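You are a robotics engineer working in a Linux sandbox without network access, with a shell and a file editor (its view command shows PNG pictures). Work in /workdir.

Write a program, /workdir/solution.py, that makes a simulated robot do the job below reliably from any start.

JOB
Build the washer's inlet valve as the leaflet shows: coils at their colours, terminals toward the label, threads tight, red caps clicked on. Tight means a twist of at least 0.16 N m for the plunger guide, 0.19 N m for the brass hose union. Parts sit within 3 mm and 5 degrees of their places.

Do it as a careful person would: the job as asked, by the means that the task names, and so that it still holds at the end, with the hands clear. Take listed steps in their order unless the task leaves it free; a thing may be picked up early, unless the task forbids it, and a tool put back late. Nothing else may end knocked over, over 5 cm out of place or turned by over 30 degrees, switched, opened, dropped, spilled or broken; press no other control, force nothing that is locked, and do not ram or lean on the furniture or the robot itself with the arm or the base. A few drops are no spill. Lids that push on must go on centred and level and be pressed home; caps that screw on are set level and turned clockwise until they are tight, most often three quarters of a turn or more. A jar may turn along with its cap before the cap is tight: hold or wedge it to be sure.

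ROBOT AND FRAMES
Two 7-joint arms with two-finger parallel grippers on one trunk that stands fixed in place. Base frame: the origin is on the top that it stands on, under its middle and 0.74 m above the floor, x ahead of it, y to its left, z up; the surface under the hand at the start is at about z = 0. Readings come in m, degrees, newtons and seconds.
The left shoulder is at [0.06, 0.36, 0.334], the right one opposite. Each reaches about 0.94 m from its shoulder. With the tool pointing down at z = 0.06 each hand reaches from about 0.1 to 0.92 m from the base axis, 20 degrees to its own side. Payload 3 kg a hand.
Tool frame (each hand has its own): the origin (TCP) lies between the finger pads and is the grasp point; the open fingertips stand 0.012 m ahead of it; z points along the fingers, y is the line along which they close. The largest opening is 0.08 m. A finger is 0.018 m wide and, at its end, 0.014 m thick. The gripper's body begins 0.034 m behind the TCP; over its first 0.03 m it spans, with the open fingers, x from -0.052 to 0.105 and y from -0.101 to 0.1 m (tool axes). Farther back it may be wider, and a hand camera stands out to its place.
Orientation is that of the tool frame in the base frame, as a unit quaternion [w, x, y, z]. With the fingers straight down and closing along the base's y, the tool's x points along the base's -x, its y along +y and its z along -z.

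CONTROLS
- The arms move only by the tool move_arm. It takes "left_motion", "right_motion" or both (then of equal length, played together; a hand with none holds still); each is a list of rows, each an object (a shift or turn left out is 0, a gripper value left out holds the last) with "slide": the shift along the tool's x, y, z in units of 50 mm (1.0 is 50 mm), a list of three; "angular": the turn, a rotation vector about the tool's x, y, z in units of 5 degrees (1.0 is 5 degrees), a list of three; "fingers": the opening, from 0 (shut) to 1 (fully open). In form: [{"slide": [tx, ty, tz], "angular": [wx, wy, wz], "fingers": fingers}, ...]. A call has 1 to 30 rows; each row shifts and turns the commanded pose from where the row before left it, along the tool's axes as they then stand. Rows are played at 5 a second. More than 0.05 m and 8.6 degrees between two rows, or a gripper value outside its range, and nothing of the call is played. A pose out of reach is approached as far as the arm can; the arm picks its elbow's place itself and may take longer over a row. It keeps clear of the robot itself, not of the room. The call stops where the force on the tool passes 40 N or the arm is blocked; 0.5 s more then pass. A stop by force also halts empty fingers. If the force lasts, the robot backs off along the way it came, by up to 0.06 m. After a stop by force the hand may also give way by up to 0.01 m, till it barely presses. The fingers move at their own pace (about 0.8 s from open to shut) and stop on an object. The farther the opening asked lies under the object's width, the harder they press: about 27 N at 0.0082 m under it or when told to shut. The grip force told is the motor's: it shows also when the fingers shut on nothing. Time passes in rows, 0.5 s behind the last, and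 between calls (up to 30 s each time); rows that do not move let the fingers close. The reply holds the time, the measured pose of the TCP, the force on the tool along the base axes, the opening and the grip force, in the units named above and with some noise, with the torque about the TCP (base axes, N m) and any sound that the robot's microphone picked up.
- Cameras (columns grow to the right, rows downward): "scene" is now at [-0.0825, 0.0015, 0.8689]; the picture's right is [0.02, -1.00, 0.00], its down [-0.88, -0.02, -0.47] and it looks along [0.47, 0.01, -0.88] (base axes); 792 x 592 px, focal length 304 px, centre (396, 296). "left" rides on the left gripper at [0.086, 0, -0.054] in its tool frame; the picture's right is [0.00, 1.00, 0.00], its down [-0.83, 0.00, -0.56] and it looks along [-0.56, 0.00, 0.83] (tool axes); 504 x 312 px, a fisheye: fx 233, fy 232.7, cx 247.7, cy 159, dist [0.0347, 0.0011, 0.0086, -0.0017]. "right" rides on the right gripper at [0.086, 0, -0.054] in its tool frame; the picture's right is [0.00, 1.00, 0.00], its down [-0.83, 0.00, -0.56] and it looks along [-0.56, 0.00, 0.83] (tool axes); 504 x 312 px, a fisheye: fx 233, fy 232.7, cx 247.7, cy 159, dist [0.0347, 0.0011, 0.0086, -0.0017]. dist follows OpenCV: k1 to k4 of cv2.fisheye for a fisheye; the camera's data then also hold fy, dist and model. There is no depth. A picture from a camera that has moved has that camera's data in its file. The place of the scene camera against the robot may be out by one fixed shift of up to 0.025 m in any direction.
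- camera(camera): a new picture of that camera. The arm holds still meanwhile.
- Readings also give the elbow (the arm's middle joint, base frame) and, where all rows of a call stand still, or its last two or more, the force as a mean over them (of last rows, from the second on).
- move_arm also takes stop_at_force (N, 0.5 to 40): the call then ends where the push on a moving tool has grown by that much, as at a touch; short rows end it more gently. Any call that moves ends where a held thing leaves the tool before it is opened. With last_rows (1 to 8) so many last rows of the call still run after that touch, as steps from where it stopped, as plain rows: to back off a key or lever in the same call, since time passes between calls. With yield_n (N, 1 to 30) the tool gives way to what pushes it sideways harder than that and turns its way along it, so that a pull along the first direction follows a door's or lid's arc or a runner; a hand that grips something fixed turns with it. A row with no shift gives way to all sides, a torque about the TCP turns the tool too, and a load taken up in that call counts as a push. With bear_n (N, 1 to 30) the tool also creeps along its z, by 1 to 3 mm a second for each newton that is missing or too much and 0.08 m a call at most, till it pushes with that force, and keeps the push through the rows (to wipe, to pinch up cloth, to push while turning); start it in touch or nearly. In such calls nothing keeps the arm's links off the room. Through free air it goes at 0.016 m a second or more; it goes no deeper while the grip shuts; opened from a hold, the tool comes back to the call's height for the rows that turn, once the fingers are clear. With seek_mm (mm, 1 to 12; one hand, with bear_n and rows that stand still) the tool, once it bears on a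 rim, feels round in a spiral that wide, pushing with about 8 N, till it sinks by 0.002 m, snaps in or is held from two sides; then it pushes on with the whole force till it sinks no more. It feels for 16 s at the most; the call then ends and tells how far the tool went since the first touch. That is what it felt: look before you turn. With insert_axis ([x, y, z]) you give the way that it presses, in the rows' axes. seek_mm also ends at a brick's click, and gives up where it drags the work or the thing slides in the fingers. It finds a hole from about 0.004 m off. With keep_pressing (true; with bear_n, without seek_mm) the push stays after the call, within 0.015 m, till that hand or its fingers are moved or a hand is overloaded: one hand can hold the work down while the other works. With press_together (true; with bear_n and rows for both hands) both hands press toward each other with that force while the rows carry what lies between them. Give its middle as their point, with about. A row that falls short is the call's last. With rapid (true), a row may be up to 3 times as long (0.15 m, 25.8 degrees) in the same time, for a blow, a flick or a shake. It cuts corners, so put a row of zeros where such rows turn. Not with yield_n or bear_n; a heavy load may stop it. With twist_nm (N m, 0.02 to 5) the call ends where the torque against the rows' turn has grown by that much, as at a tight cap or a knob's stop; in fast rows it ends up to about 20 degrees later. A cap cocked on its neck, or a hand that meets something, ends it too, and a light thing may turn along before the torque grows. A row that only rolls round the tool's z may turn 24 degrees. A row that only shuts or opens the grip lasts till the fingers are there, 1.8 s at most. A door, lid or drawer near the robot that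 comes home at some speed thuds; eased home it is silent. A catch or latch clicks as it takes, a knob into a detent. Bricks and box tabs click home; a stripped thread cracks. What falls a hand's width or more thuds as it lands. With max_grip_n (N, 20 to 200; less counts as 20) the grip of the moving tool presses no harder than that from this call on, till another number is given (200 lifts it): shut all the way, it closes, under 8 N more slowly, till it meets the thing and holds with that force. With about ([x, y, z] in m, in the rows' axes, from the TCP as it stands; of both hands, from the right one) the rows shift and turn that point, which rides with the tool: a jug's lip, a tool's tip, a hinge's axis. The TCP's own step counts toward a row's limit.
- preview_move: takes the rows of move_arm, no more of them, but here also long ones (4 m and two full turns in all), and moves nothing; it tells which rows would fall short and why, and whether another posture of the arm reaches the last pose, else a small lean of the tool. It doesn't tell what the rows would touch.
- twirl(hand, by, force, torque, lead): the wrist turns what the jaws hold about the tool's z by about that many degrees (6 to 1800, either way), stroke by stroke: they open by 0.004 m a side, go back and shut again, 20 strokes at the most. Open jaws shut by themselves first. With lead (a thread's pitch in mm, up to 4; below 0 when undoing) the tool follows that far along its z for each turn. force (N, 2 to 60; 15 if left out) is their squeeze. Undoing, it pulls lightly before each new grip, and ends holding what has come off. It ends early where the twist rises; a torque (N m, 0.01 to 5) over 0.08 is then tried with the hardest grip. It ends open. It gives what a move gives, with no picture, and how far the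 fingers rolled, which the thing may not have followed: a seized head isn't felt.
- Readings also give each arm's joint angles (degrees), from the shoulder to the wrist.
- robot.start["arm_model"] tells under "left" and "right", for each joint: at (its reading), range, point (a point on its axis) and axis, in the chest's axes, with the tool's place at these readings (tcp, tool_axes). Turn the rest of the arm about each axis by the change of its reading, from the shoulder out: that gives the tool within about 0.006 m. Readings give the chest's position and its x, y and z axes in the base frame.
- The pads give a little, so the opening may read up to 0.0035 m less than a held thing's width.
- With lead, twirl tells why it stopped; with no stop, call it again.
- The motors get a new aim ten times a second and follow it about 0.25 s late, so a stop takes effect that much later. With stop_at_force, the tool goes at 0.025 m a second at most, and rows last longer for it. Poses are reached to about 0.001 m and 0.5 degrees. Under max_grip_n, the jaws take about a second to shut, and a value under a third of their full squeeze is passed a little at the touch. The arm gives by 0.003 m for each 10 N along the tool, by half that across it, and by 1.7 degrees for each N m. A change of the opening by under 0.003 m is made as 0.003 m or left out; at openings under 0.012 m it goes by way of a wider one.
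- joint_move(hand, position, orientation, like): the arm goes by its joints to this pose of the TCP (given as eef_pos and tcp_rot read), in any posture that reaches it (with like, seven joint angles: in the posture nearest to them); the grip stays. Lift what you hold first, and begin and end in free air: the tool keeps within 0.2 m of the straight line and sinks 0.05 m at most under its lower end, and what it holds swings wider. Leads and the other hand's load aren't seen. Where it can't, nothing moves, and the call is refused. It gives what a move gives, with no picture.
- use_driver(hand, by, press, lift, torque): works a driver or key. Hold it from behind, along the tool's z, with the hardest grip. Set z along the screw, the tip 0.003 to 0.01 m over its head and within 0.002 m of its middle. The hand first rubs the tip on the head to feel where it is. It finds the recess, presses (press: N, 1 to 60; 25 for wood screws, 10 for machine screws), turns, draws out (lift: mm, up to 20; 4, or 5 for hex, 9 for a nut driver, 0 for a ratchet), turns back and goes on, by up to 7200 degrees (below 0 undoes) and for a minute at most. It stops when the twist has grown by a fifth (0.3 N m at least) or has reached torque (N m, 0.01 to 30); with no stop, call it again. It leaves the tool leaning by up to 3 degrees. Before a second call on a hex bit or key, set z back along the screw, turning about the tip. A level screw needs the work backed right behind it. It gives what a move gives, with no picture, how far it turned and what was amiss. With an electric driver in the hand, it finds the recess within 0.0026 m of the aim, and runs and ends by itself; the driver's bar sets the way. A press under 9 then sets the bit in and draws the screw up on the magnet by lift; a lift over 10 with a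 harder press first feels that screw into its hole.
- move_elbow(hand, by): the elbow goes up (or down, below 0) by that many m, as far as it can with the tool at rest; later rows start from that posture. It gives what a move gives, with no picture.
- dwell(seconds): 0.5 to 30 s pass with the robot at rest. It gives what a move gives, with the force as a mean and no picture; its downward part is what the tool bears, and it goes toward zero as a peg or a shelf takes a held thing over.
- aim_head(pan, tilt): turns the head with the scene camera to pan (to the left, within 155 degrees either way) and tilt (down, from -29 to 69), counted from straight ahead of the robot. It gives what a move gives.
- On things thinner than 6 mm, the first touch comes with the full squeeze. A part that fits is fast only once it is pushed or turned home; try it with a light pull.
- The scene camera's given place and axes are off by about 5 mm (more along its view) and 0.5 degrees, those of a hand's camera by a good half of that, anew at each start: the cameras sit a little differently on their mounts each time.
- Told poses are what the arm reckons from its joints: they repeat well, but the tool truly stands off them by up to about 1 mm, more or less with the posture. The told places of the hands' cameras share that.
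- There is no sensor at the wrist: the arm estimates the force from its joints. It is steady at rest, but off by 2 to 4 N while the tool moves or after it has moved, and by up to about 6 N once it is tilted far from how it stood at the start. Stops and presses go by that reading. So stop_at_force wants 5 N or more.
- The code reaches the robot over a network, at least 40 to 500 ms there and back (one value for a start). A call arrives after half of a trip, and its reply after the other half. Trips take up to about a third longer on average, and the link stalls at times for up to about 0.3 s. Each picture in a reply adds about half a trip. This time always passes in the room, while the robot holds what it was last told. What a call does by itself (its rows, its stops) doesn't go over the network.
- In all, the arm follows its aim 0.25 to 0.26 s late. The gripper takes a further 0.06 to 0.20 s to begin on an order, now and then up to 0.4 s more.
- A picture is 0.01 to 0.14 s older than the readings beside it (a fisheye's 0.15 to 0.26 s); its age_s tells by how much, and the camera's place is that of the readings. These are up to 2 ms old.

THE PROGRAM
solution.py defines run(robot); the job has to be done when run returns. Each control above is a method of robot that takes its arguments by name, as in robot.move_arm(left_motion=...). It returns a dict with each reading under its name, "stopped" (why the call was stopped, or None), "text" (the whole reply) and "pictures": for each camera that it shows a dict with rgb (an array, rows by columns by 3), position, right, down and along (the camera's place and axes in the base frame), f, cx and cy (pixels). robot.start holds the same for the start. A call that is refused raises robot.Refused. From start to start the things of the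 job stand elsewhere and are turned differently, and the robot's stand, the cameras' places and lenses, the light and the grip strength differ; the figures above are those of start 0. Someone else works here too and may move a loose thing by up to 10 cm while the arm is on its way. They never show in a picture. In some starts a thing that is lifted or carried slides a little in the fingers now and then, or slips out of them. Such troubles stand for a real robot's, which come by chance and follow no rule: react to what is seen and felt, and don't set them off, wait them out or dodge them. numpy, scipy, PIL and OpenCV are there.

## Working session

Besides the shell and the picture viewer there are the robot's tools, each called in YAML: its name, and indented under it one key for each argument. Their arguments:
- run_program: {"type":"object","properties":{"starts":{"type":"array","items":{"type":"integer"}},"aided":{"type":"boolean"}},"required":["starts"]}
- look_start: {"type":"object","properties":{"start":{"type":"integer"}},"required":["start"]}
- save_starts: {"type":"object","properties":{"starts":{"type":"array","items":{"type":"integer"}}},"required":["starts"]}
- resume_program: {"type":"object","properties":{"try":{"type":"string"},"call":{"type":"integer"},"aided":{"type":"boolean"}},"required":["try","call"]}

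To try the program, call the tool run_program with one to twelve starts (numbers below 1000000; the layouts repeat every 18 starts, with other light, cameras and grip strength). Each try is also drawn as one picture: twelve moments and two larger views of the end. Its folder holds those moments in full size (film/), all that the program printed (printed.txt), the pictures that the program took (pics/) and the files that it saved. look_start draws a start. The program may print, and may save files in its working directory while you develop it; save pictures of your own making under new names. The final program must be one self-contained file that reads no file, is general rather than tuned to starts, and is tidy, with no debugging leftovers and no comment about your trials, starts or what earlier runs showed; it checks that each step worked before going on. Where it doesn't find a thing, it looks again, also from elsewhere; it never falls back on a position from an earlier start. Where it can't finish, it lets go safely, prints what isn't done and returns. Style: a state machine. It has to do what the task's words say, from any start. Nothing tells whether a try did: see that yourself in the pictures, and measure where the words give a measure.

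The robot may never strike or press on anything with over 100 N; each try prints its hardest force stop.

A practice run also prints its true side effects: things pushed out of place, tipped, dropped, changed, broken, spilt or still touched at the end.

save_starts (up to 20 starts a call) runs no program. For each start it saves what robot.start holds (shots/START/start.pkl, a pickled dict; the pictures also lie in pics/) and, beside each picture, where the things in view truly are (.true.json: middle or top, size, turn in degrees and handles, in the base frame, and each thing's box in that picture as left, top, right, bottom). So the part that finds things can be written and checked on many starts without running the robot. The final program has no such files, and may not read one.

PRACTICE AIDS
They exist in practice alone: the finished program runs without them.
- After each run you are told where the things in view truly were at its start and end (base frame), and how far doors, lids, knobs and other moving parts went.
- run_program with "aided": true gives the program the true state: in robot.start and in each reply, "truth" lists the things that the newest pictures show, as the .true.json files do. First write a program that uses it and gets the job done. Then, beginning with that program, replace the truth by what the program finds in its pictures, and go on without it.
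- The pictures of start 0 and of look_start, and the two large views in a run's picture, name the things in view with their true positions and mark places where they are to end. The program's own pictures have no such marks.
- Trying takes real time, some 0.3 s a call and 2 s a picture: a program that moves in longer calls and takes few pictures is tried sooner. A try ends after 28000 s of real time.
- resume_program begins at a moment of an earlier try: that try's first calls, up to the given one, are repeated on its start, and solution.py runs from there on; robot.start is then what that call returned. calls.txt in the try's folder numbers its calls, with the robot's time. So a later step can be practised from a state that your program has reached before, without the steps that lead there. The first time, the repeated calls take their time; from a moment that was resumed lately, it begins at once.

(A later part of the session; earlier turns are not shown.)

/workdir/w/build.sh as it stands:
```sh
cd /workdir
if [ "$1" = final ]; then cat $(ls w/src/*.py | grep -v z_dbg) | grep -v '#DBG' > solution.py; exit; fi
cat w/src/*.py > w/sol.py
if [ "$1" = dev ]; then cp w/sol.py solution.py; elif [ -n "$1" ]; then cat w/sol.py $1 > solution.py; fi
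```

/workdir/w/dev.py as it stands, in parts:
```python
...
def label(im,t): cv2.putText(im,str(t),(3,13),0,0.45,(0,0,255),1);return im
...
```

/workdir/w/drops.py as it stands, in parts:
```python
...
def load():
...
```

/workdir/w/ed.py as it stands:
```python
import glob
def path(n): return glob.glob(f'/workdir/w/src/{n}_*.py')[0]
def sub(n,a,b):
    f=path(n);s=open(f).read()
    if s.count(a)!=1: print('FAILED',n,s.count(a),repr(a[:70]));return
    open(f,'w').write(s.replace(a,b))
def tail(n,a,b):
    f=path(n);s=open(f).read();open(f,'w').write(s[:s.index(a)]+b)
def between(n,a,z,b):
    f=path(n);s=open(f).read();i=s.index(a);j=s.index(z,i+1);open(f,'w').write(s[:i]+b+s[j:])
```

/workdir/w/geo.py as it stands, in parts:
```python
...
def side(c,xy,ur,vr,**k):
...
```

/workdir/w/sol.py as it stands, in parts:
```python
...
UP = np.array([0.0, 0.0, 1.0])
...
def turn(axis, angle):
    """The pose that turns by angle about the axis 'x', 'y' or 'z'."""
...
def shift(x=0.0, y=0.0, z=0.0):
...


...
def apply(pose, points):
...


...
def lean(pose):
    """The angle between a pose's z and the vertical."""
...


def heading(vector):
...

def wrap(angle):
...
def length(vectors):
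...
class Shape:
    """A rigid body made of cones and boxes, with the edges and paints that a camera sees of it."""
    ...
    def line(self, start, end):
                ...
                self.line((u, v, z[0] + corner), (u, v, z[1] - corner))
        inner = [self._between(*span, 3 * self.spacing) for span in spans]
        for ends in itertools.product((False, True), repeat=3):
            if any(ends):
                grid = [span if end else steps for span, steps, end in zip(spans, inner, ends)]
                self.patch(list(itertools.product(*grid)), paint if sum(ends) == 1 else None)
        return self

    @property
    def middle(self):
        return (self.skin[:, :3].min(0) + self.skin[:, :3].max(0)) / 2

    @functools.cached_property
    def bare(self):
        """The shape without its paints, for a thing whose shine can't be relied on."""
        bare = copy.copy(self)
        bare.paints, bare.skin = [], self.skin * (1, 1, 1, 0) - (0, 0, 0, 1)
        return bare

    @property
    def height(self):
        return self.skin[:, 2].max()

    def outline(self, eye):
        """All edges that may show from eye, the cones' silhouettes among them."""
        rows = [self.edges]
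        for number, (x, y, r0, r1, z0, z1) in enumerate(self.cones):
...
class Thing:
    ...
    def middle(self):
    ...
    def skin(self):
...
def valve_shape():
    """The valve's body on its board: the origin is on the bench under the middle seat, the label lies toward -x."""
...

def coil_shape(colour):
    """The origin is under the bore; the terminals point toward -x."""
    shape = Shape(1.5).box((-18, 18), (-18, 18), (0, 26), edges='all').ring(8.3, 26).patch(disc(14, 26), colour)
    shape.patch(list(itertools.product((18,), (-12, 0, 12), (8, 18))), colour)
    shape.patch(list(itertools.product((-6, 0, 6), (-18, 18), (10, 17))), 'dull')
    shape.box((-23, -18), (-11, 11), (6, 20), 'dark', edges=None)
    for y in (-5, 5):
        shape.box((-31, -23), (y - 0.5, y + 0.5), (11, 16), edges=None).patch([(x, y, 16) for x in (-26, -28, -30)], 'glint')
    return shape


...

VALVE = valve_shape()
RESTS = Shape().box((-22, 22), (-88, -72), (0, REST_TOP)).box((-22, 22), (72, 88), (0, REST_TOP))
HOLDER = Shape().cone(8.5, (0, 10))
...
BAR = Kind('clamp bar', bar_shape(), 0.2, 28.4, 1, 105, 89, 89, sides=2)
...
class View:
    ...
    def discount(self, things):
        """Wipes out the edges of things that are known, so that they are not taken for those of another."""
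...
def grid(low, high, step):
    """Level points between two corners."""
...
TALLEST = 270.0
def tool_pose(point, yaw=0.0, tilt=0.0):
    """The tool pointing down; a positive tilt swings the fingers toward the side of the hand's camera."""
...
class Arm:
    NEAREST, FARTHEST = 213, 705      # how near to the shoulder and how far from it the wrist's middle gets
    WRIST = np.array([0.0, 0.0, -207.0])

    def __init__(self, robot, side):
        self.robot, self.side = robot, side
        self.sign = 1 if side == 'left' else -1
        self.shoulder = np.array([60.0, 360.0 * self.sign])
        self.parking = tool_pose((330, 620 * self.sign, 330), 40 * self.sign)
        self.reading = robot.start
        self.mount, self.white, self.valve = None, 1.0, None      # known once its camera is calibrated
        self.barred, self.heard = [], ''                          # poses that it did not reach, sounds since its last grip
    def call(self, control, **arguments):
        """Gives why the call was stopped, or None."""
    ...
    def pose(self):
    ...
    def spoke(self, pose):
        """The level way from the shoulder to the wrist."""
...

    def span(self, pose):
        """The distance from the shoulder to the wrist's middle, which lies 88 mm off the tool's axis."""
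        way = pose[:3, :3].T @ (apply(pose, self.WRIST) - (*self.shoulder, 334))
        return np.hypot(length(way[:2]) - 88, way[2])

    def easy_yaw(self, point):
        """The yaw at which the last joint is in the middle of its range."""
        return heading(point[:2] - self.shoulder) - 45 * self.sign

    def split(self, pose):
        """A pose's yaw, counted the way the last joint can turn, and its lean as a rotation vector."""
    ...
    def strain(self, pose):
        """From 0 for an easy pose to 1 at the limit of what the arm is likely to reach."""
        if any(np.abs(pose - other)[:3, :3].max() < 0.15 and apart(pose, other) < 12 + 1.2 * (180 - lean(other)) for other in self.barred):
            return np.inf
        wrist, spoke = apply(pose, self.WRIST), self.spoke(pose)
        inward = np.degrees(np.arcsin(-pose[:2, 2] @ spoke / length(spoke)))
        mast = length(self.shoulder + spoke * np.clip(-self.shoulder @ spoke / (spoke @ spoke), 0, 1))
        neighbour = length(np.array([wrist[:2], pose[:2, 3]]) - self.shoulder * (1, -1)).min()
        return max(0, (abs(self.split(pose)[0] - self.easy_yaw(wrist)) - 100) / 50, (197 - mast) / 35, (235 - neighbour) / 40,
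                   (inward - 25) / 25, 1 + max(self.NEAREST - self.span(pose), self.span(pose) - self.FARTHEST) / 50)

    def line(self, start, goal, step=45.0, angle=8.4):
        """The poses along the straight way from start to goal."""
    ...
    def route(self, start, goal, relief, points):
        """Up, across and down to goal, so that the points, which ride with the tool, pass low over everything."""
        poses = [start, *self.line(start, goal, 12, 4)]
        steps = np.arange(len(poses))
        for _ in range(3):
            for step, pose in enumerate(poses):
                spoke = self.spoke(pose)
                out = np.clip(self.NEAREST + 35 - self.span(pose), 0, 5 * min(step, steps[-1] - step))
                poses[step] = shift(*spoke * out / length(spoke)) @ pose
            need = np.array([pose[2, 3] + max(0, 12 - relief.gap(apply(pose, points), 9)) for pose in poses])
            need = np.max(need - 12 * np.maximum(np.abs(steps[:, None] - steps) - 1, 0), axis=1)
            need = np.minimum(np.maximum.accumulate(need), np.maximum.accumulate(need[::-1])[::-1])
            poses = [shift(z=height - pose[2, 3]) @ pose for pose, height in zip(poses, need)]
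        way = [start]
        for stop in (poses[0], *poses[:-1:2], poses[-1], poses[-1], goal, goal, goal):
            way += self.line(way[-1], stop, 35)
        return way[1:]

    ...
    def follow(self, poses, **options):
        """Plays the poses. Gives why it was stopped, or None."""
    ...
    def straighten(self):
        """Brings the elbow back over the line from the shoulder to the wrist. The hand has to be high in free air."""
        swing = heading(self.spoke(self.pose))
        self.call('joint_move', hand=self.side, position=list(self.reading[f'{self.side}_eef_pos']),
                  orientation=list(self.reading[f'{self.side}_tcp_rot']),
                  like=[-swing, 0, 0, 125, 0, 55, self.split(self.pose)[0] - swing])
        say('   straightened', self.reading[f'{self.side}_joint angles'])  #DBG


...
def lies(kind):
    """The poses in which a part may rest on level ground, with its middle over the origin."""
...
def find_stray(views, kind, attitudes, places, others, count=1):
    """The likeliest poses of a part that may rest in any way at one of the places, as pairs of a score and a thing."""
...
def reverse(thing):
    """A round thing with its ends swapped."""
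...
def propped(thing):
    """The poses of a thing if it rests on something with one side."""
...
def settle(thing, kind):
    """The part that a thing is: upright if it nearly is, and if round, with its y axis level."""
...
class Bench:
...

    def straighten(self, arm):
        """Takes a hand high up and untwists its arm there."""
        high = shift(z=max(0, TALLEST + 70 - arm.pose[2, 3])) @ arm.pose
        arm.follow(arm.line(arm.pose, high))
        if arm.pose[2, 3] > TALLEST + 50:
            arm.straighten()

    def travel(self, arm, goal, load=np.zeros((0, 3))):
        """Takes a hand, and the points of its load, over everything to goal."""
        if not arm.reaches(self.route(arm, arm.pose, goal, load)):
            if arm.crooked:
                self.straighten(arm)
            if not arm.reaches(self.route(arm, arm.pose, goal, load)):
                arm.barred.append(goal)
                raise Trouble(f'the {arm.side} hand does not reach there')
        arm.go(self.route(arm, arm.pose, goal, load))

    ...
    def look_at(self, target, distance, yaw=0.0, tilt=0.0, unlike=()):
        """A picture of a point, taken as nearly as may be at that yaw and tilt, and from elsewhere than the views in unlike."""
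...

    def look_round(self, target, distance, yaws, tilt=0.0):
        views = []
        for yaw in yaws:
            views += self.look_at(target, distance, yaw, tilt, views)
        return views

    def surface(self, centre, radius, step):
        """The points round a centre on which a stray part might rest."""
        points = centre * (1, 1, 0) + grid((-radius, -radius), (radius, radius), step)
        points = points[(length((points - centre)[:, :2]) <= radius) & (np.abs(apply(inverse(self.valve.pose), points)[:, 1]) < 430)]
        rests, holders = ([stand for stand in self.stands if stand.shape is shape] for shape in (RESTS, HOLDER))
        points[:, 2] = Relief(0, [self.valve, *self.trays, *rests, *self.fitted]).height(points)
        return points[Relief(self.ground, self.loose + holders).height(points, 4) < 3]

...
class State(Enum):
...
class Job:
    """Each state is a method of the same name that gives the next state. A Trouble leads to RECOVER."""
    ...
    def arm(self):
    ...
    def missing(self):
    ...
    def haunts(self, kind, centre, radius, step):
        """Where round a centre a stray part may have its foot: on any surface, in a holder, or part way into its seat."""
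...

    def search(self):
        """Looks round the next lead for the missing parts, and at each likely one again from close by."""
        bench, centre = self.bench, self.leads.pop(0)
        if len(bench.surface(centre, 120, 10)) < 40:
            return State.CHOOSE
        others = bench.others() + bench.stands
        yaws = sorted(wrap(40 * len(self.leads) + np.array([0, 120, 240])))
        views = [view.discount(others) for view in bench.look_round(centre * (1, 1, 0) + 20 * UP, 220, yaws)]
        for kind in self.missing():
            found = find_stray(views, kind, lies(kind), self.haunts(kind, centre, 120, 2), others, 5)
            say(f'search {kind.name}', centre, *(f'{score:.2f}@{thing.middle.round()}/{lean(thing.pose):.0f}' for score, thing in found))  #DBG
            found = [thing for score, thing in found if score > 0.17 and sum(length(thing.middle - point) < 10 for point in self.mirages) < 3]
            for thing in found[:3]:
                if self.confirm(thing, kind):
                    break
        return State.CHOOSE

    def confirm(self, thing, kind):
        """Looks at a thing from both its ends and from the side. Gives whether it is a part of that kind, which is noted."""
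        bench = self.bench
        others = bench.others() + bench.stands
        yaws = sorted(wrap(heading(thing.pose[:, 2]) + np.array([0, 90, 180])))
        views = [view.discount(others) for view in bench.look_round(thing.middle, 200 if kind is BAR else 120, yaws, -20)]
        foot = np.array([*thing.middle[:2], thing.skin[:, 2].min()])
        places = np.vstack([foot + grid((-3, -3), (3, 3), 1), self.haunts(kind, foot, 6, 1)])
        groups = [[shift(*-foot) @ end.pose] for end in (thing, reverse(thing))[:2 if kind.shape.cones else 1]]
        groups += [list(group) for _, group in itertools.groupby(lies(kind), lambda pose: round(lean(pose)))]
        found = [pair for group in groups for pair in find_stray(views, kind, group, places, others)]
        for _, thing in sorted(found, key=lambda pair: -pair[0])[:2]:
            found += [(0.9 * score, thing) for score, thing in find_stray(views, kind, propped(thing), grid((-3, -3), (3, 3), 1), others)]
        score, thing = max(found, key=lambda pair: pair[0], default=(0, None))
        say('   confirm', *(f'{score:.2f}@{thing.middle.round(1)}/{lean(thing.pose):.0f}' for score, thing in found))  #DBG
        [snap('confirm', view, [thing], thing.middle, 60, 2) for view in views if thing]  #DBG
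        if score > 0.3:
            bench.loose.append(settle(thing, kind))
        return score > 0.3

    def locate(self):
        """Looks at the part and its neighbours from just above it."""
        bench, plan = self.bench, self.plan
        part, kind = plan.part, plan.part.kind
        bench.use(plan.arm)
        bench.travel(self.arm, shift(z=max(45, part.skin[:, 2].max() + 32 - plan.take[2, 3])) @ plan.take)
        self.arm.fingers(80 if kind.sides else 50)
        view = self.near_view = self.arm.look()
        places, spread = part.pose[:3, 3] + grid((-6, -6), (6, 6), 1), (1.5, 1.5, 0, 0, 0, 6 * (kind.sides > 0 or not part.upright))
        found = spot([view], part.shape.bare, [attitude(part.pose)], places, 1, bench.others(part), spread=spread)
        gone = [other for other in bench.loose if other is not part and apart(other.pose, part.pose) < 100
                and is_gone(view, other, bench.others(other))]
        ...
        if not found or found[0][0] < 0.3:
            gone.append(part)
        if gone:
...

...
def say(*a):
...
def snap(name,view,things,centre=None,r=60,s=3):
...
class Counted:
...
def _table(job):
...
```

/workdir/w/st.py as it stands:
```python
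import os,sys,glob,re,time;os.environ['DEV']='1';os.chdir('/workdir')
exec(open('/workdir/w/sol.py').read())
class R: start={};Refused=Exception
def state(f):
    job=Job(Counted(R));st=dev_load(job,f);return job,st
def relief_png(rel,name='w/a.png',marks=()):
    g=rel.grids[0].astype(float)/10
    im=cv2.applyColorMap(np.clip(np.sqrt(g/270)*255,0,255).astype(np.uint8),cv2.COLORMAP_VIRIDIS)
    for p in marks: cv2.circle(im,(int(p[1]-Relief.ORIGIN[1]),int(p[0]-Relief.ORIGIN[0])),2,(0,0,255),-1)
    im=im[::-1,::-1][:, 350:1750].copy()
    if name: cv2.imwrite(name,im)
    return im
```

```bash
cd /workdir/w; python3 - <<'E'
from ed import *
between('f','    def span(self, pose):','    def easy_yaw(','''    def posture(self, pose):
        """With the elbow up: the distance from the shoulder to the wrist's middle, which lies 88 mm off the tool's axis,
        how far the forearm is twisted and how far the wrist is bent."""
        way = (apply(pose, self.WRIST) - (*self.shoulder, 334)) @ pose[:3, :3]
        way[:2] *= 1 - 88 / length(way[:2])
        span, way = length(way), pose[:3, :3] @ way
        fold = np.degrees(np.arccos(np.clip((span ** 2 + self.FOREARM ** 2 - self.UPPER_ARM ** 2) / (2 * span * self.FOREARM), -1, 1)))
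        forearm = turn('z', heading(way)) @ turn('y', fold + 12 - heading((length(way[:2]), way[2])))
        along, aside, up = pose[:3, 2] @ forearm[:3, :3]
        return span, heading((-up, abs(aside))), heading((along, np.hypot(aside, up)))

''')
sub('f',"    WRIST = np.array([0.0, 0.0, -207.0])\n","    UPPER_ARM, FOREARM = 327, 393\n    WRIST = np.array([0.0, 0.0, -207.0])\n")
sub('f',"        inward = np.degrees(np.arcsin(-pose[:2, 2] @ spoke / length(spoke)))\n","        span, twist, bend = self.posture(pose)\n")
sub('f',"(inward - 25) / 25, 1 + max(self.NEAREST - self.span(pose), self.span(pose) - self.FARTHEST) / 50)","(twist - 60) / 60, (22 - bend) / 12, 1 + max(self.NEAREST - span, span - self.FARTHEST) / 50)")
sub('f',"self.NEAREST + 35 - self.span(pose)","self.NEAREST + 35 - self.posture(pose)[0]")
between('f','''    @property
    def crooked(self):''',"        say('   straightened'",'''    @property
    def crooked(self):
        joints = self.reading[f'{self.side}_joint angles']
        return abs(joints[2]) > 25 or abs(joints[4]) > 110 or joints[5] < 5

    def straighten(self, goal):
        """Goes by its joints to goal, with the elbow up and the wrist untwisted. The hand has to be in free air."""
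        swing, (x, y, z, w) = heading(self.spoke(goal)), Rotation.from_matrix(goal[:3, :3]).as_quat().tolist()
        self.call('joint_move', hand=self.side, position=(goal[:3, 3] / 1000).tolist(), orientation=[w, x, y, z],
                  like=[-swing * self.sign, 0, 0, 125, 0, 55, (self.split(goal)[0] - swing) * self.sign])
''')
between('h','    def straighten(self, arm):','    def travel(','''    def straighten(self, arm):
        """Takes a hand high up and untwists its arm there."""
        high = shift(z=max(0, TALLEST + 70 - arm.pose[2, 3])) @ arm.pose
        arm.follow(arm.line(arm.pose, high))
        if arm.pose[2, 3] > TALLEST:
            arm.straighten(tool_pose(high[:3, 3], arm.split(high)[0]))

''')
sub('h',"""        if arm.crooked:
            arm.straighten()
""","""        if arm.crooked:
            arm.straighten(arm.parking)
""")
E
cd ..; bash w/build.sh; cat > w/t37.py <<'E'
exec(open('/workdir/w/st.py').read())
import pickle
S=pickle.load(open('shots/4/start.pkl','rb'))
for h in('left','right'):
    m=S['arm_model'][h];print(h,m['at'],np.round(m['axis'],1).tolist(),m['range'])
t=_table(Job(Counted(R)))
class U(pickle.Unpickler):
    def persistent_load(self,k): return t[k]
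for f in glob.glob('runs/04[368]_start*/st_*'):
    try: n,c,d=U(open(f,'rb')).load()
    except Exception as e: continue
    a=d['bench'].arm;q=a.reading[a.side+'_joint angles']
    if 180-lean(a.pose)>15 and abs(q[2])<25: print(f[5:],a.side,q,np.round(a.posture(a.pose)),round(a.strain(a.pose),2))
E
python3 w/t37.py | head -30
```

```text
left [12.93, 14.88, 5.73, 104.02, -1.69, 61.06, 19.34] [[0.0, 0.0, -1.0], [0.2, 1.0, 0.0], [-0.3, 0.1, -1.0], [0.3, 0.9, -0.0], [-0.8, 0.3, 0.5], [0.3, 0.9, 0.0], [-0.0, 0.0, 1.0]] [[-164.0, 164.0], [-99.0, 99.0], [-164.0, 164.0], [6.0, 174.0], [-164.0, 164.0], [-33.0, 179.0], [-209.0, 119.0]]
right [1.8, -14.49, 0.71, 127.13, 0.24, 67.32, 2.33] [[0.0, 0.0, 1.0], [-0.0, 1.0, 0.0], [-0.3, -0.0, 1.0], [-0.0, 1.0, -0.0], [0.9, 0.0, -0.4], [-0.0, 1.0, 0.0], [0.0, 0.0, -1.0]] [[-164.0, 164.0], [-99.0, 99.0], [-164.0, 164.0], [6.0, 174.0], [-164.0, 164.0], [-33.0, 179.0], [-209.0, 119.0]]
046_start6/st_559.pkl left [59.5, 17.6, 3.3, 140.2, 16.7, 43.0, -161.6] [396.  17.  43.] 0.09
046_start6/st_239.pkl right [62.6, 25.4, -1.6, 134.1, 27.4, 75.1, 10.4] [422.  23.  74.] 0
046_start6/st_463.pkl right [38.7, 13.6, -21.8, 133.8, 39.9, 79.9, 21.6] [416.  33.  75.] 0
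046_start6/st_552.pkl left [59.6, 20.0, 4.0, 141.7, 16.5, 36.1, -161.5] [388.  18.  36.] 0.08
046_start6/st_279.pkl right [54.5, 13.9, 16.6, 162.9, -162.0, 52.9, -6.1] [257. 179.  68.] inf
046_start6/st_604.pkl left [77.4, 5.7, -2.1, 165.7, -163.2, 51.5, -2.5] [242. 176.  67.] inf
046_start0/st_124.pkl right [52.9, 45.2, 23.2, 91.2, -59.2, 88.0, -34.7] [596.  45.  78.] 0.84
046_start0/st_123.pkl right [54.7, 50.4, 20.6, 89.3, -60.0, 85.1, -32.5] [602.  46.  75.] 0.83
043_start26/st_606.pkl right [61.7, 15.9, -12.4, 154.2, 46.0, 56.5, 7.1] [306.  38.  52.] 0
043_start26/st_607.pkl right [61.2, 5.0, -13.8, 157.1, 39.4, 61.1, 14.6] [294.  33.  58.] 0
043_start26/st_626.pkl right [66.9, 10.3, -5.5, 158.1, 1.6, 41.6, -1.8] [302.   0.  42.] 0
043_start26/st_645.pkl right [60.5, 17.6, -4.6, 146.9, 47.7, 55.6, 14.5] [345.  43.  52.] 0
048_start0/st_357.pkl left [52.4, 21.6, 21.2, 125.5, 133.0, -21.3, -115.2] [331. 116.   6.] 1.34
048_start0/st_257.pkl right [64.1, 39.3, -14.7, 99.2, 38.7, 51.8, -122.3] [574.  28.  48.] 0
048_start0/st_352.pkl left [68.9, 26.3, 4.8, 126.7, 127.8, -13.3, -105.9] [342. 153.  12.] 1.55
048_start0/st_356.pkl left [68.9, 26.3, 4.8, 126.7, 127.8, -13.3, -105.9] [342. 153.  12.] 1.55
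048_start0/st_281.pkl left [84.0, 14.8, -5.9, 148.8, 148.8, 13.1, -159.4] [249. 167.  39.] 1.79
048_start0/st_359.pkl left [52.4, 21.6, 21.2, 125.5, 133.0, -21.3, -115.2] [331. 116.   6.] 1.34
046_start9/st_48.pkl right [11.9, 0.7, 8.0, 152.7, 7.5, 41.2, 13.9] [332.   7.  41.] 0
046_start9/st_66.pkl right [35.5, 39.9, 24.1, 93.0, -2.5, 100.7, 17.2] [604.   7. 101.] 0
046_start9/st_250.pkl left [55.8, 69.1, 23.6, 51.0, -23.4, 116.0, 1.2] [702.   6. 113.] 0.94
046_start9/st_65.pkl right [35.8, 41.7, 23.7, 93.0, -3.0, 99.0, 17.2] [604.   7.  99.] 0
046_start9/st_251.pkl left [55.2, 64.0, 24.1, 53.0, -22.4, 119.1, 1.2] [699.   6. 116.] 0.89
046_start9/st_212.pkl left [39.1, 0.2, -10.1, 168.8, -0.4, 38.7, -180.9] [242.   1.  39.] 0.72
046_start9/st_213.pkl left [38.0, -12.5, -9.9, 169.5, -3.3, 50.6, -178.8] [238.   0.  51.] 0.72
```

```bash
cd /workdir/w; python3 - <<'E'
from ed import *
sub('c','''def coil_shape(colour):''','''def lettering_shape():
    """Lines that cover the valve's label."""
    shape = Shape(6.0)
    for x in np.arange(-95, -81, 0.8):
        shape.line((x, -109, 13), (x, 109, 13))
    return shape


def coil_shape(colour):''')
sub('c',"VALVE = valve_shape()\n","VALVE, LETTERING = valve_shape(), lettering_shape()\n")
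between('h','    def look_round(','    def surface(','''    def look_round(self, target, distance, yaws, tilt=0.0):
        """Pictures of a point from several sides, without the edges of the things that are known."""
        views = []
        for yaw in sorted(wrap(np.array(yaws))):
            views += self.look_at(target, distance, yaw, tilt, views)
        return [view.discount([*self.others(), *self.stands, Thing(LETTERING, self.valve.pose)]) for view in views]

''')
between('i','    def search(self):','    def locate(self):','''    def search(self):
        """Looks round the next lead for the missing parts, and at each likely one again from close by."""
        bench, centre = self.bench, self.leads.pop(0)
        if len(bench.surface(centre, 120, 10)) < 40:
            return State.CHOOSE
        views = bench.look_round(centre * (1, 1, 0) + 20 * UP, 220, 40 * len(self.leads) + np.array([0, 120, 240]))
        for kind in self.missing():
            found = find_stray(views, kind, lies(kind), self.haunts(kind, centre, 120, 2), bench.others() + bench.stands, 5)
            say(f'search {kind.name}', centre, *(f'{score:.2f}@{thing.middle.round()}/{lean(thing.pose):.0f}' for score, thing in found))  #DBG
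            found = [thing for score, thing in found if score > 0.15 and sum(length(thing.middle - point) < 10 for point in self.mirages) < 3]
            best, part = 0.29, None
            for thing in found[:3]:
                if best < 0.42:
                    best, part = max((best, part), self.confirm(thing, kind), key=lambda pair: pair[0])
            if part:
                bench.loose.append(settle(part, kind))
        return State.CHOOSE

    def confirm(self, thing, kind):
        """Looks at a thing from both its ends and from the side. Gives the score and the pose at which it is likeliest that kind."""
        bench = self.bench
        views = bench.look_round(thing.middle, 200 if kind is BAR else 120, heading(thing.pose[:, 2]) + np.array([0, 90, 180]), -20)
        others, foot = bench.others() + bench.stands, np.array([*thing.middle[:2], thing.skin[:, 2].min()])
        near = grid((-3, -3), (3, 3), 1)
        places = np.vstack([foot + near, self.haunts(kind, foot, 6, 1)])
        groups = [[shift(*-foot) @ end.pose] for end in (thing, reverse(thing))[:2 if kind.shape.cones else 1]]
        groups += [list(group) for _, group in itertools.groupby(lies(kind), lambda pose: round(lean(pose)))]
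        found = [pair for group in groups for pair in find_stray(views, kind, group, places, others)]
        for _, thing in sorted(found, key=lambda pair: -pair[0])[:2]:
            found += [(0.9 * score, thing) for score, thing in find_stray(views, kind, propped(thing), near, others)]
        floor = min(places[:, 2]) - 2.5
        say('   confirm', *(f'{score:.2f}@{thing.middle.round(1)}/{lean(thing.pose):.0f}' for score, thing in found))  #DBG
        [snap('confirm', view, [t], t.middle, 60, 2) for view in views for _, t in sorted(found, key=lambda p: -p[0])[:1]]  #DBG
        return max((pair for pair in found if pair[1].skin[:, 2].min() > floor), key=lambda pair: pair[0], default=(0, None))

''')
E
cd ..; bash w/build.sh; timeout 500 python3 -u w/t31.py runs/043_start24/st_50.pkl "plunger:300,100,90,30" "red cap:330,-100,90,0" "red cap:230,-40,180,0" "flow limiter:230,20,90,70" "plunger guide:210,0,105,-100" "strainer:230,60,101,0" "diaphragm:230,30,180,0" "diaphragm:230,30,102,0" "hose union:220,30,103,50" "blue coil:200,-30,90,20"
```

```text
plunger:300,100,90,30 14s right cost 1127 w 10 lean 90>90 yaw 210>210 tilt -10>-10 to [209.3  12.    5. ]
plunger:300,100,90,30 11s right cost 617 w 10 lean 90>15 yaw 210>60 tilt -20>55 to [166.2  24.4   1.3]
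plunger:300,100,90,30 0s right cost 30 w 10 lean 0>0 yaw 0>-0 tilt 12>12 to [364.1  58.2  51. ]
red cap:330,-100,90,0 NO PLAN 2s
red cap:230,-40,180,0 4s right cost 1366 w 16 lean 180>180 yaw 60>60 tilt 12>12 to [203.9 -19.5  15. ]
red cap:230,-40,180,0 4s right cost 1286 w 16 lean 180>105 yaw 150>50 tilt -20>55 to [169.2  46.7  18.1]
red cap:230,-40,180,0 39s right cost 1188 w 16 lean 105>105 yaw 50>120 tilt 12>12 to [220.   27.4  11.4]
red cap:230,-40,180,0 13s right cost 671 w 16 lean 105>38 yaw 120>30 tilt -20>47 to [168.3 -16.8   5.2]
flow limiter:230,20,90,70 23s right cost 420 w 18 lean 90>7 yaw 250>90 tilt -28>55 to [ 223.7 -138.1    1.1]
flow limiter:230,20,90,70 0s right cost 46 w 18 lean 0>0 yaw 45>45 tilt 22>22 to [302.    0.3  36. ]
plunger guide:210,0,105,-100 12s right cost 1229 w 59 lean 105>105 yaw -10>30 tilt 12>12 to [213.2  39.2  22.1]
plunger guide:210,0,105,-100 31s right cost 627 w 34 lean 105>23 yaw 120>60 tilt -20>62 to [168.4  28.2   6.6]
plunger guide:210,0,105,-100 0s right cost 29 w 16 lean 0>0 yaw 0>-0 tilt 12>12 to [364.1  58.2  49. ]
strainer:230,60,101,0 5s right cost 1113 w 14 lean 101>101 yaw 0>30 tilt 12>12 to [196.3  -3.8  10.4]
strainer:230,60,101,0 12s right cost 505 w 14 lean 101>26 yaw 210>60 tilt -20>55 to [206.   63.9   2.6]
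strainer:230,60,101,0 0s right cost 27 w 14 lean 0>0 yaw 0>-0 tilt 12>12 to [302.    0.3  55. ]
diaphragm:230,30,180,0 4s right cost 1402 w 20 lean 180>105 yaw 120>66 tilt -20>55 to [206.3  65.5  18. ]
diaphragm:230,30,180,0 58s right cost 1266 w 18 lean 105>105 yaw -24>60 tilt 12>12 to [199.2 -16.7  11. ]
diaphragm:230,30,180,0 18s right cost 471 w 15 lean 105>30 yaw 150>60 tilt -20>55 to [165.4  23.1   5. ]
diaphragm:230,30,180,0 0s right cost 64 w 16 lean 0>0 yaw 0>-30 tilt 22>22 to [364.1  58.2  46. ]
diaphragm:230,30,102,0 18s right cost 620 w 15 lean 102>37 yaw 180>60 tilt -10>55 to [165.7  23.6   6. ]
diaphragm:230,30,102,0 0s right cost 64 w 16 lean 0>0 yaw 0>-30 tilt 22>22 to [364.1  58.2  46. ]
hose union:220,30,103,50 19s right cost 653 w 26 lean 103>31 yaw 230>60 tilt -10>62 to [210.3  51.4   8.9]
hose union:220,30,103,50 0s right cost 25 w 26 lean 0>0 yaw 15>15 tilt 12>12 to [302.    0.3  46. ]
blue coil:200,-30,90,20 7s right cost 403 w 36 lean 90>18 yaw 200>60 tilt -10>62 to [203.3  59.1   5.6]
blue coil:200,-30,90,20 0s right cost 59 w 36 lean 0>0 yaw -30>90 tilt -0>-0 to [364.1  58.2  63. ]
```

```bash
cd /workdir; bash w/build.sh w/r_res.py; timeout 300 python3 -u w/mock.py runs/043_start24/st_50.pkl "flow limiter:230,20,90,70" 2>&1 | tail
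```

```text
INSERT: mock
68s !! INSERT: mock
84s == [646] flow limiter t0 right cost 1206 at [225.7   8.3   9.1] lean 90>90 yaw 160>60 tilt 12>12 aside 0 to [193.9 -13.6   9.1] q3 0.70
141s == [684] flow limiter t0 right cost 309 at [193.9 -13.6   9.1] lean 90>15 yaw 150>60 tilt -20>55 aside 0 to [ 145.2 -116.7    2.4] q3 0.70
The inlet valve is built.
```

run_program:
  starts: [11,13,14,17]
  aided: true

```text
start 11: the program crashed; ended at 94 s after 16 calls; force stops 0; side effects: none; picture: runs/049_start11/film.png
truly, at the start (base frame, m): rubber diaphragm middle [0.244, 0.307, 0.011], turned 74.0 degrees; blue coil middle [0.353, -0.262, 0.017], turned -92.0 degrees; rubber diaphragm middle [0.288, 0.294, 0.011], turned 74.0 degrees; yellow coil middle [0.428, -0.273, 0.017], turned -106.0 degrees; rubber diaphragm middle [0.332, 0.281, 0.011], turned 74.0 degrees; steel plunger middle [0.341, 0.21, 0.021], turned 74.0 degrees; green coil middle [0.278, -0.248, 0.017], turned -96.0 degrees; clamp bar middle [0.474, -0.002, 0.017], turned -86.0 degrees; flow limiter middle [0.383, 0.267, 0.017], turned 74.0 degrees; mesh strainer middle [0.408, 0.191, 0.015], turned 74.0 degrees; plunger guide middle [0.286, -0.183, 0.033], turned 80.0 degrees; plunger guide middle [0.351, -0.194, 0.033], turned 80.0 degrees; plunger guide middle [0.416, -0.206, 0.033], turned 80.0 degrees; push cap middle [0.483, -0.217, 0.012], turned 80.0 degrees; push cap middle [0.48, -0.278, 0.012], turned 80.0 degrees; brass hose union middle [0.433, 0.252, 0.032], turned 74.0 degrees
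truly, at the end (base frame, m): rubber diaphragm middle [0.244, 0.307, 0.011], turned 74.0 degrees; blue coil middle [0.353, -0.262, 0.017], turned -92.0 degrees; rubber diaphragm middle [0.288, 0.294, 0.011], turned 74.0 degrees; yellow coil middle [0.428, -0.273, 0.017], turned -106.0 degrees; rubber diaphragm middle [0.332, 0.281, 0.011], turned 74.0 degrees; steel plunger middle [0.341, 0.21, 0.021], turned 74.0 degrees; green coil middle [0.278, -0.248, 0.017], turned -96.0 degrees; clamp bar middle [0.474, -0.002, 0.017], turned -86.0 degrees; flow limiter middle [0.383, 0.267, 0.017], turned 74.0 degrees; mesh strainer middle [0.408, 0.191, 0.015], turned 74.0 degrees; plunger guide middle [0.286, -0.183, 0.033], turned 80.0 degrees; plunger guide middle [0.351, -0.194, 0.033], turned 80.0 degrees; plunger guide middle [0.416, -0.206, 0.033], turned 80.0 degrees; push cap middle [0.483, -0.217, 0.012], turned 80.0 degrees; push cap middle [0.48, -0.278, 0.012], turned 80.0 degrees; brass hose union middle [0.433, 0.252, 0.032], turned 74.0 degrees
Traceback (most recent call last):
  File "solution.py", line 2049, in run
    bar=[p for p in b.loose if p.kind is BAR][0]
        ~~~~~~~~~~~~~~~~~~~~~~~~~~~~~~~~~~~~~^^^
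IndexError: list index out of range

start 13: the program ran to its end; ended at 1562 s after 614 calls; force stops 0; side effects: none; picture: runs/049_start13/film.png
truly, at the start (base frame, m): rubber diaphragm middle [0.223, 0.292, 0.011], turned 85.0 degrees; blue coil middle [0.337, -0.286, 0.017], turned -72.0 degrees; rubber diaphragm middle [0.269, 0.288, 0.011], turned 85.0 degrees; yellow coil middle [0.412, -0.271, 0.017], turned -86.0 degrees; rubber diaphragm middle [0.315, 0.285, 0.011], turned 85.0 degrees; steel plunger middle [0.338, 0.217, 0.021], turned 85.0 degrees; green coil middle [0.262, -0.299, 0.017], turned -76.0 degrees; clamp bar middle [0.468, 0.038, 0.017], turned -82.0 degrees; flow limiter middle [0.368, 0.28, 0.017], turned 85.0 degrees; mesh strainer middle [0.407, 0.211, 0.015], turned 85.0 degrees; plunger guide middle [0.247, -0.236, 0.033], turned 100.0 degrees; plunger guide middle [0.312, -0.224, 0.033], turned 100.0 degrees; plunger guide middle [0.377, -0.212, 0.033], turned 100.0 degrees; push cap middle [0.444, -0.199, 0.012], turned 100.0 degrees; push cap middle [0.462, -0.257, 0.012], turned 100.0 degrees; brass hose union middle [0.42, 0.276, 0.032], turned 85.0 degrees
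truly, at the end (base frame, m): rubber diaphragm middle [0.223, 0.292, 0.011], turned 85.0 degrees; steel plunger middle [0.238, 0.225, 0.021], turned 85.0 degrees; blue coil middle [0.337, -0.286, 0.017], turned -72.0 degrees; rubber diaphragm middle [0.269, 0.288, 0.011], turned 85.0 degrees; yellow coil middle [0.412, -0.271, 0.017], turned -86.0 degrees; rubber diaphragm middle [0.315, 0.285, 0.011], turned 85.0 degrees; steel plunger middle [0.043, 0.027, 0.005], turned 31.0 degrees; green coil middle [0.262, -0.3, 0.017], turned -76.0 degrees; clamp bar middle [0.468, 0.038, 0.017], turned -82.0 degrees; flow limiter middle [0.368, 0.281, 0.017], turned 85.0 degrees; mesh strainer middle [0.407, 0.211, 0.015], turned 85.0 degrees; plunger guide middle [0.247, -0.236, 0.033], turned 100.0 degrees; plunger guide middle [0.312, -0.224, 0.033], turned 100.0 degrees; plunger guide middle [0.377, -0.212, 0.033], turned 100.0 degrees; push cap middle [0.444, -0.2, 0.012], turned 100.0 degrees; push cap middle [0.1, 0.046, 0.008], turned -7.0 degrees
The next part is not found or can not be taken.

start 14: the program ran to its end; ended at 626 s after 198 calls; force stops 0; side effects: none; picture: runs/049_start14/film.png
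truly, at the start (base frame, m): rubber diaphragm middle [0.166, 0.255, 0.011], turned 99.0 degrees; blue coil middle [0.296, -0.298, 0.017], turned -73.0 degrees; rubber diaphragm middle [0.211, 0.263, 0.011], turned 99.0 degrees; steel plunger middle [0.246, 0.202, 0.021], turned 99.0 degrees; yellow coil middle [0.371, -0.284, 0.017], turned -87.0 degrees; rubber diaphragm middle [0.257, 0.27, 0.011], turned 99.0 degrees; steel plunger middle [0.295, 0.21, 0.021], turned 99.0 degrees; green coil middle [0.221, -0.31, 0.017], turned -77.0 degrees; clamp bar middle [0.461, 0.006, 0.017], turned -92.0 degrees; flow limiter middle [0.309, 0.279, 0.017], turned 99.0 degrees; mesh strainer middle [0.364, 0.221, 0.015], turned 99.0 degrees; plunger guide middle [0.207, -0.246, 0.033], turned 99.0 degrees; plunger guide middle [0.272, -0.235, 0.033], turned 99.0 degrees; plunger guide middle [0.337, -0.225, 0.033], turned 99.0 degrees; push cap middle [0.404, -0.214, 0.012], turned 99.0 degrees; push cap middle [0.422, -0.271, 0.012], turned 99.0 degrees
truly, at the end (base frame, m): rubber diaphragm middle [0.166, 0.255, 0.011], turned 99.0 degrees; steel plunger middle [0.196, 0.193, 0.021], turned 99.0 degrees; blue coil middle [0.296, -0.298, 0.017], turned -73.0 degrees; rubber diaphragm middle [0.211, 0.263, 0.011], turned 99.0 degrees; steel plunger middle [0.246, 0.202, 0.021], turned 99.0 degrees; yellow coil middle [0.371, -0.284, 0.017], turned -87.0 degrees; rubber diaphragm middle [0.257, 0.27, 0.011], turned 99.0 degrees; steel plunger middle [0.295, 0.21, 0.021], turned 99.0 degrees; green coil middle [0.221, -0.31, 0.017], turned -77.0 degrees; clamp bar middle [0.429, 0.049, 0.009], turned -90.0 degrees; flow limiter middle [0.309, 0.279, 0.017], turned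 99.0 degrees; mesh strainer middle [0.364, 0.221, 0.015], turned 99.0 degrees; plunger guide middle [0.207, -0.246, 0.033], turned 99.0 degrees; plunger guide middle [0.272, -0.235, 0.033], turned 99.0 degrees; plunger guide middle [0.191, 0.054, 0.029], turned -118.0 degrees; push cap middle [0.404, -0.214, 0.012], turned 99.0 degrees

start 17: the program ran to its end; ended at 614 s after 219 calls; force stops 0; side effects: none; picture: runs/049_start17/film.png
truly, at the start (base frame, m): rubber diaphragm middle [0.229, 0.27, 0.011], turned 91.0 degrees; blue coil middle [0.321, -0.301, 0.017], turned -65.0 degrees; rubber diaphragm middle [0.275, 0.27, 0.011], turned 91.0 degrees; steel plunger middle [0.3, 0.205, 0.021], turned 91.0 degrees; yellow coil middle [0.393, -0.277, 0.017], turned -79.0 degrees; rubber diaphragm middle [0.321, 0.271, 0.011], turned 91.0 degrees; steel plunger middle [0.35, 0.205, 0.021], turned 91.0 degrees; green coil middle [0.248, -0.323, 0.017], turned -69.0 degrees; clamp bar middle [0.46, 0.017, 0.017], turned -92.0 degrees; flow limiter middle [0.374, 0.271, 0.017], turned 91.0 degrees; mesh strainer middle [0.42, 0.206, 0.015], turned 91.0 degrees; plunger guide middle [0.226, -0.261, 0.033], turned 107.0 degrees; plunger guide middle [0.289, -0.242, 0.033], turned 107.0 degrees; plunger guide middle [0.352, -0.223, 0.033], turned 107.0 degrees; push cap middle [0.417, -0.203, 0.012], turned 107.0 degrees; push cap middle [0.442, -0.258, 0.012], turned 107.0 degrees
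truly, at the end (base frame, m): rubber diaphragm middle [0.229, 0.27, 0.011], turned 91.0 degrees; steel plunger middle [0.25, 0.204, 0.021], turned 91.0 degrees; blue coil middle [0.321, -0.301, 0.017], turned -65.0 degrees; rubber diaphragm middle [0.275, 0.27, 0.011], turned 91.0 degrees; steel plunger middle [0.3, 0.205, 0.021], turned 91.0 degrees; yellow coil middle [0.393, -0.277, 0.017], turned -79.0 degrees; rubber diaphragm middle [0.332, 0.184, 0.011], turned 97.0 degrees; steel plunger middle [0.35, 0.205, 0.021], turned 91.0 degrees; green coil middle [0.248, -0.323, 0.017], turned -69.0 degrees; clamp bar middle [0.46, 0.017, 0.017], turned -92.0 degrees; flow limiter middle [0.166, -0.019, 0.013], turned -107.0 degrees; mesh strainer middle [0.42, 0.206, 0.015], turned 91.0 degrees; plunger guide middle [0.226, -0.261, 0.033], turned 107.0 degrees; plunger guide middle [0.289, -0.242, 0.033], turned 107.0 degrees; plunger guide middle [0.352, -0.223, 0.033], turned 107.0 degrees; push cap middle [0.417, -0.203, 0.012], turned 107.0 degrees
```

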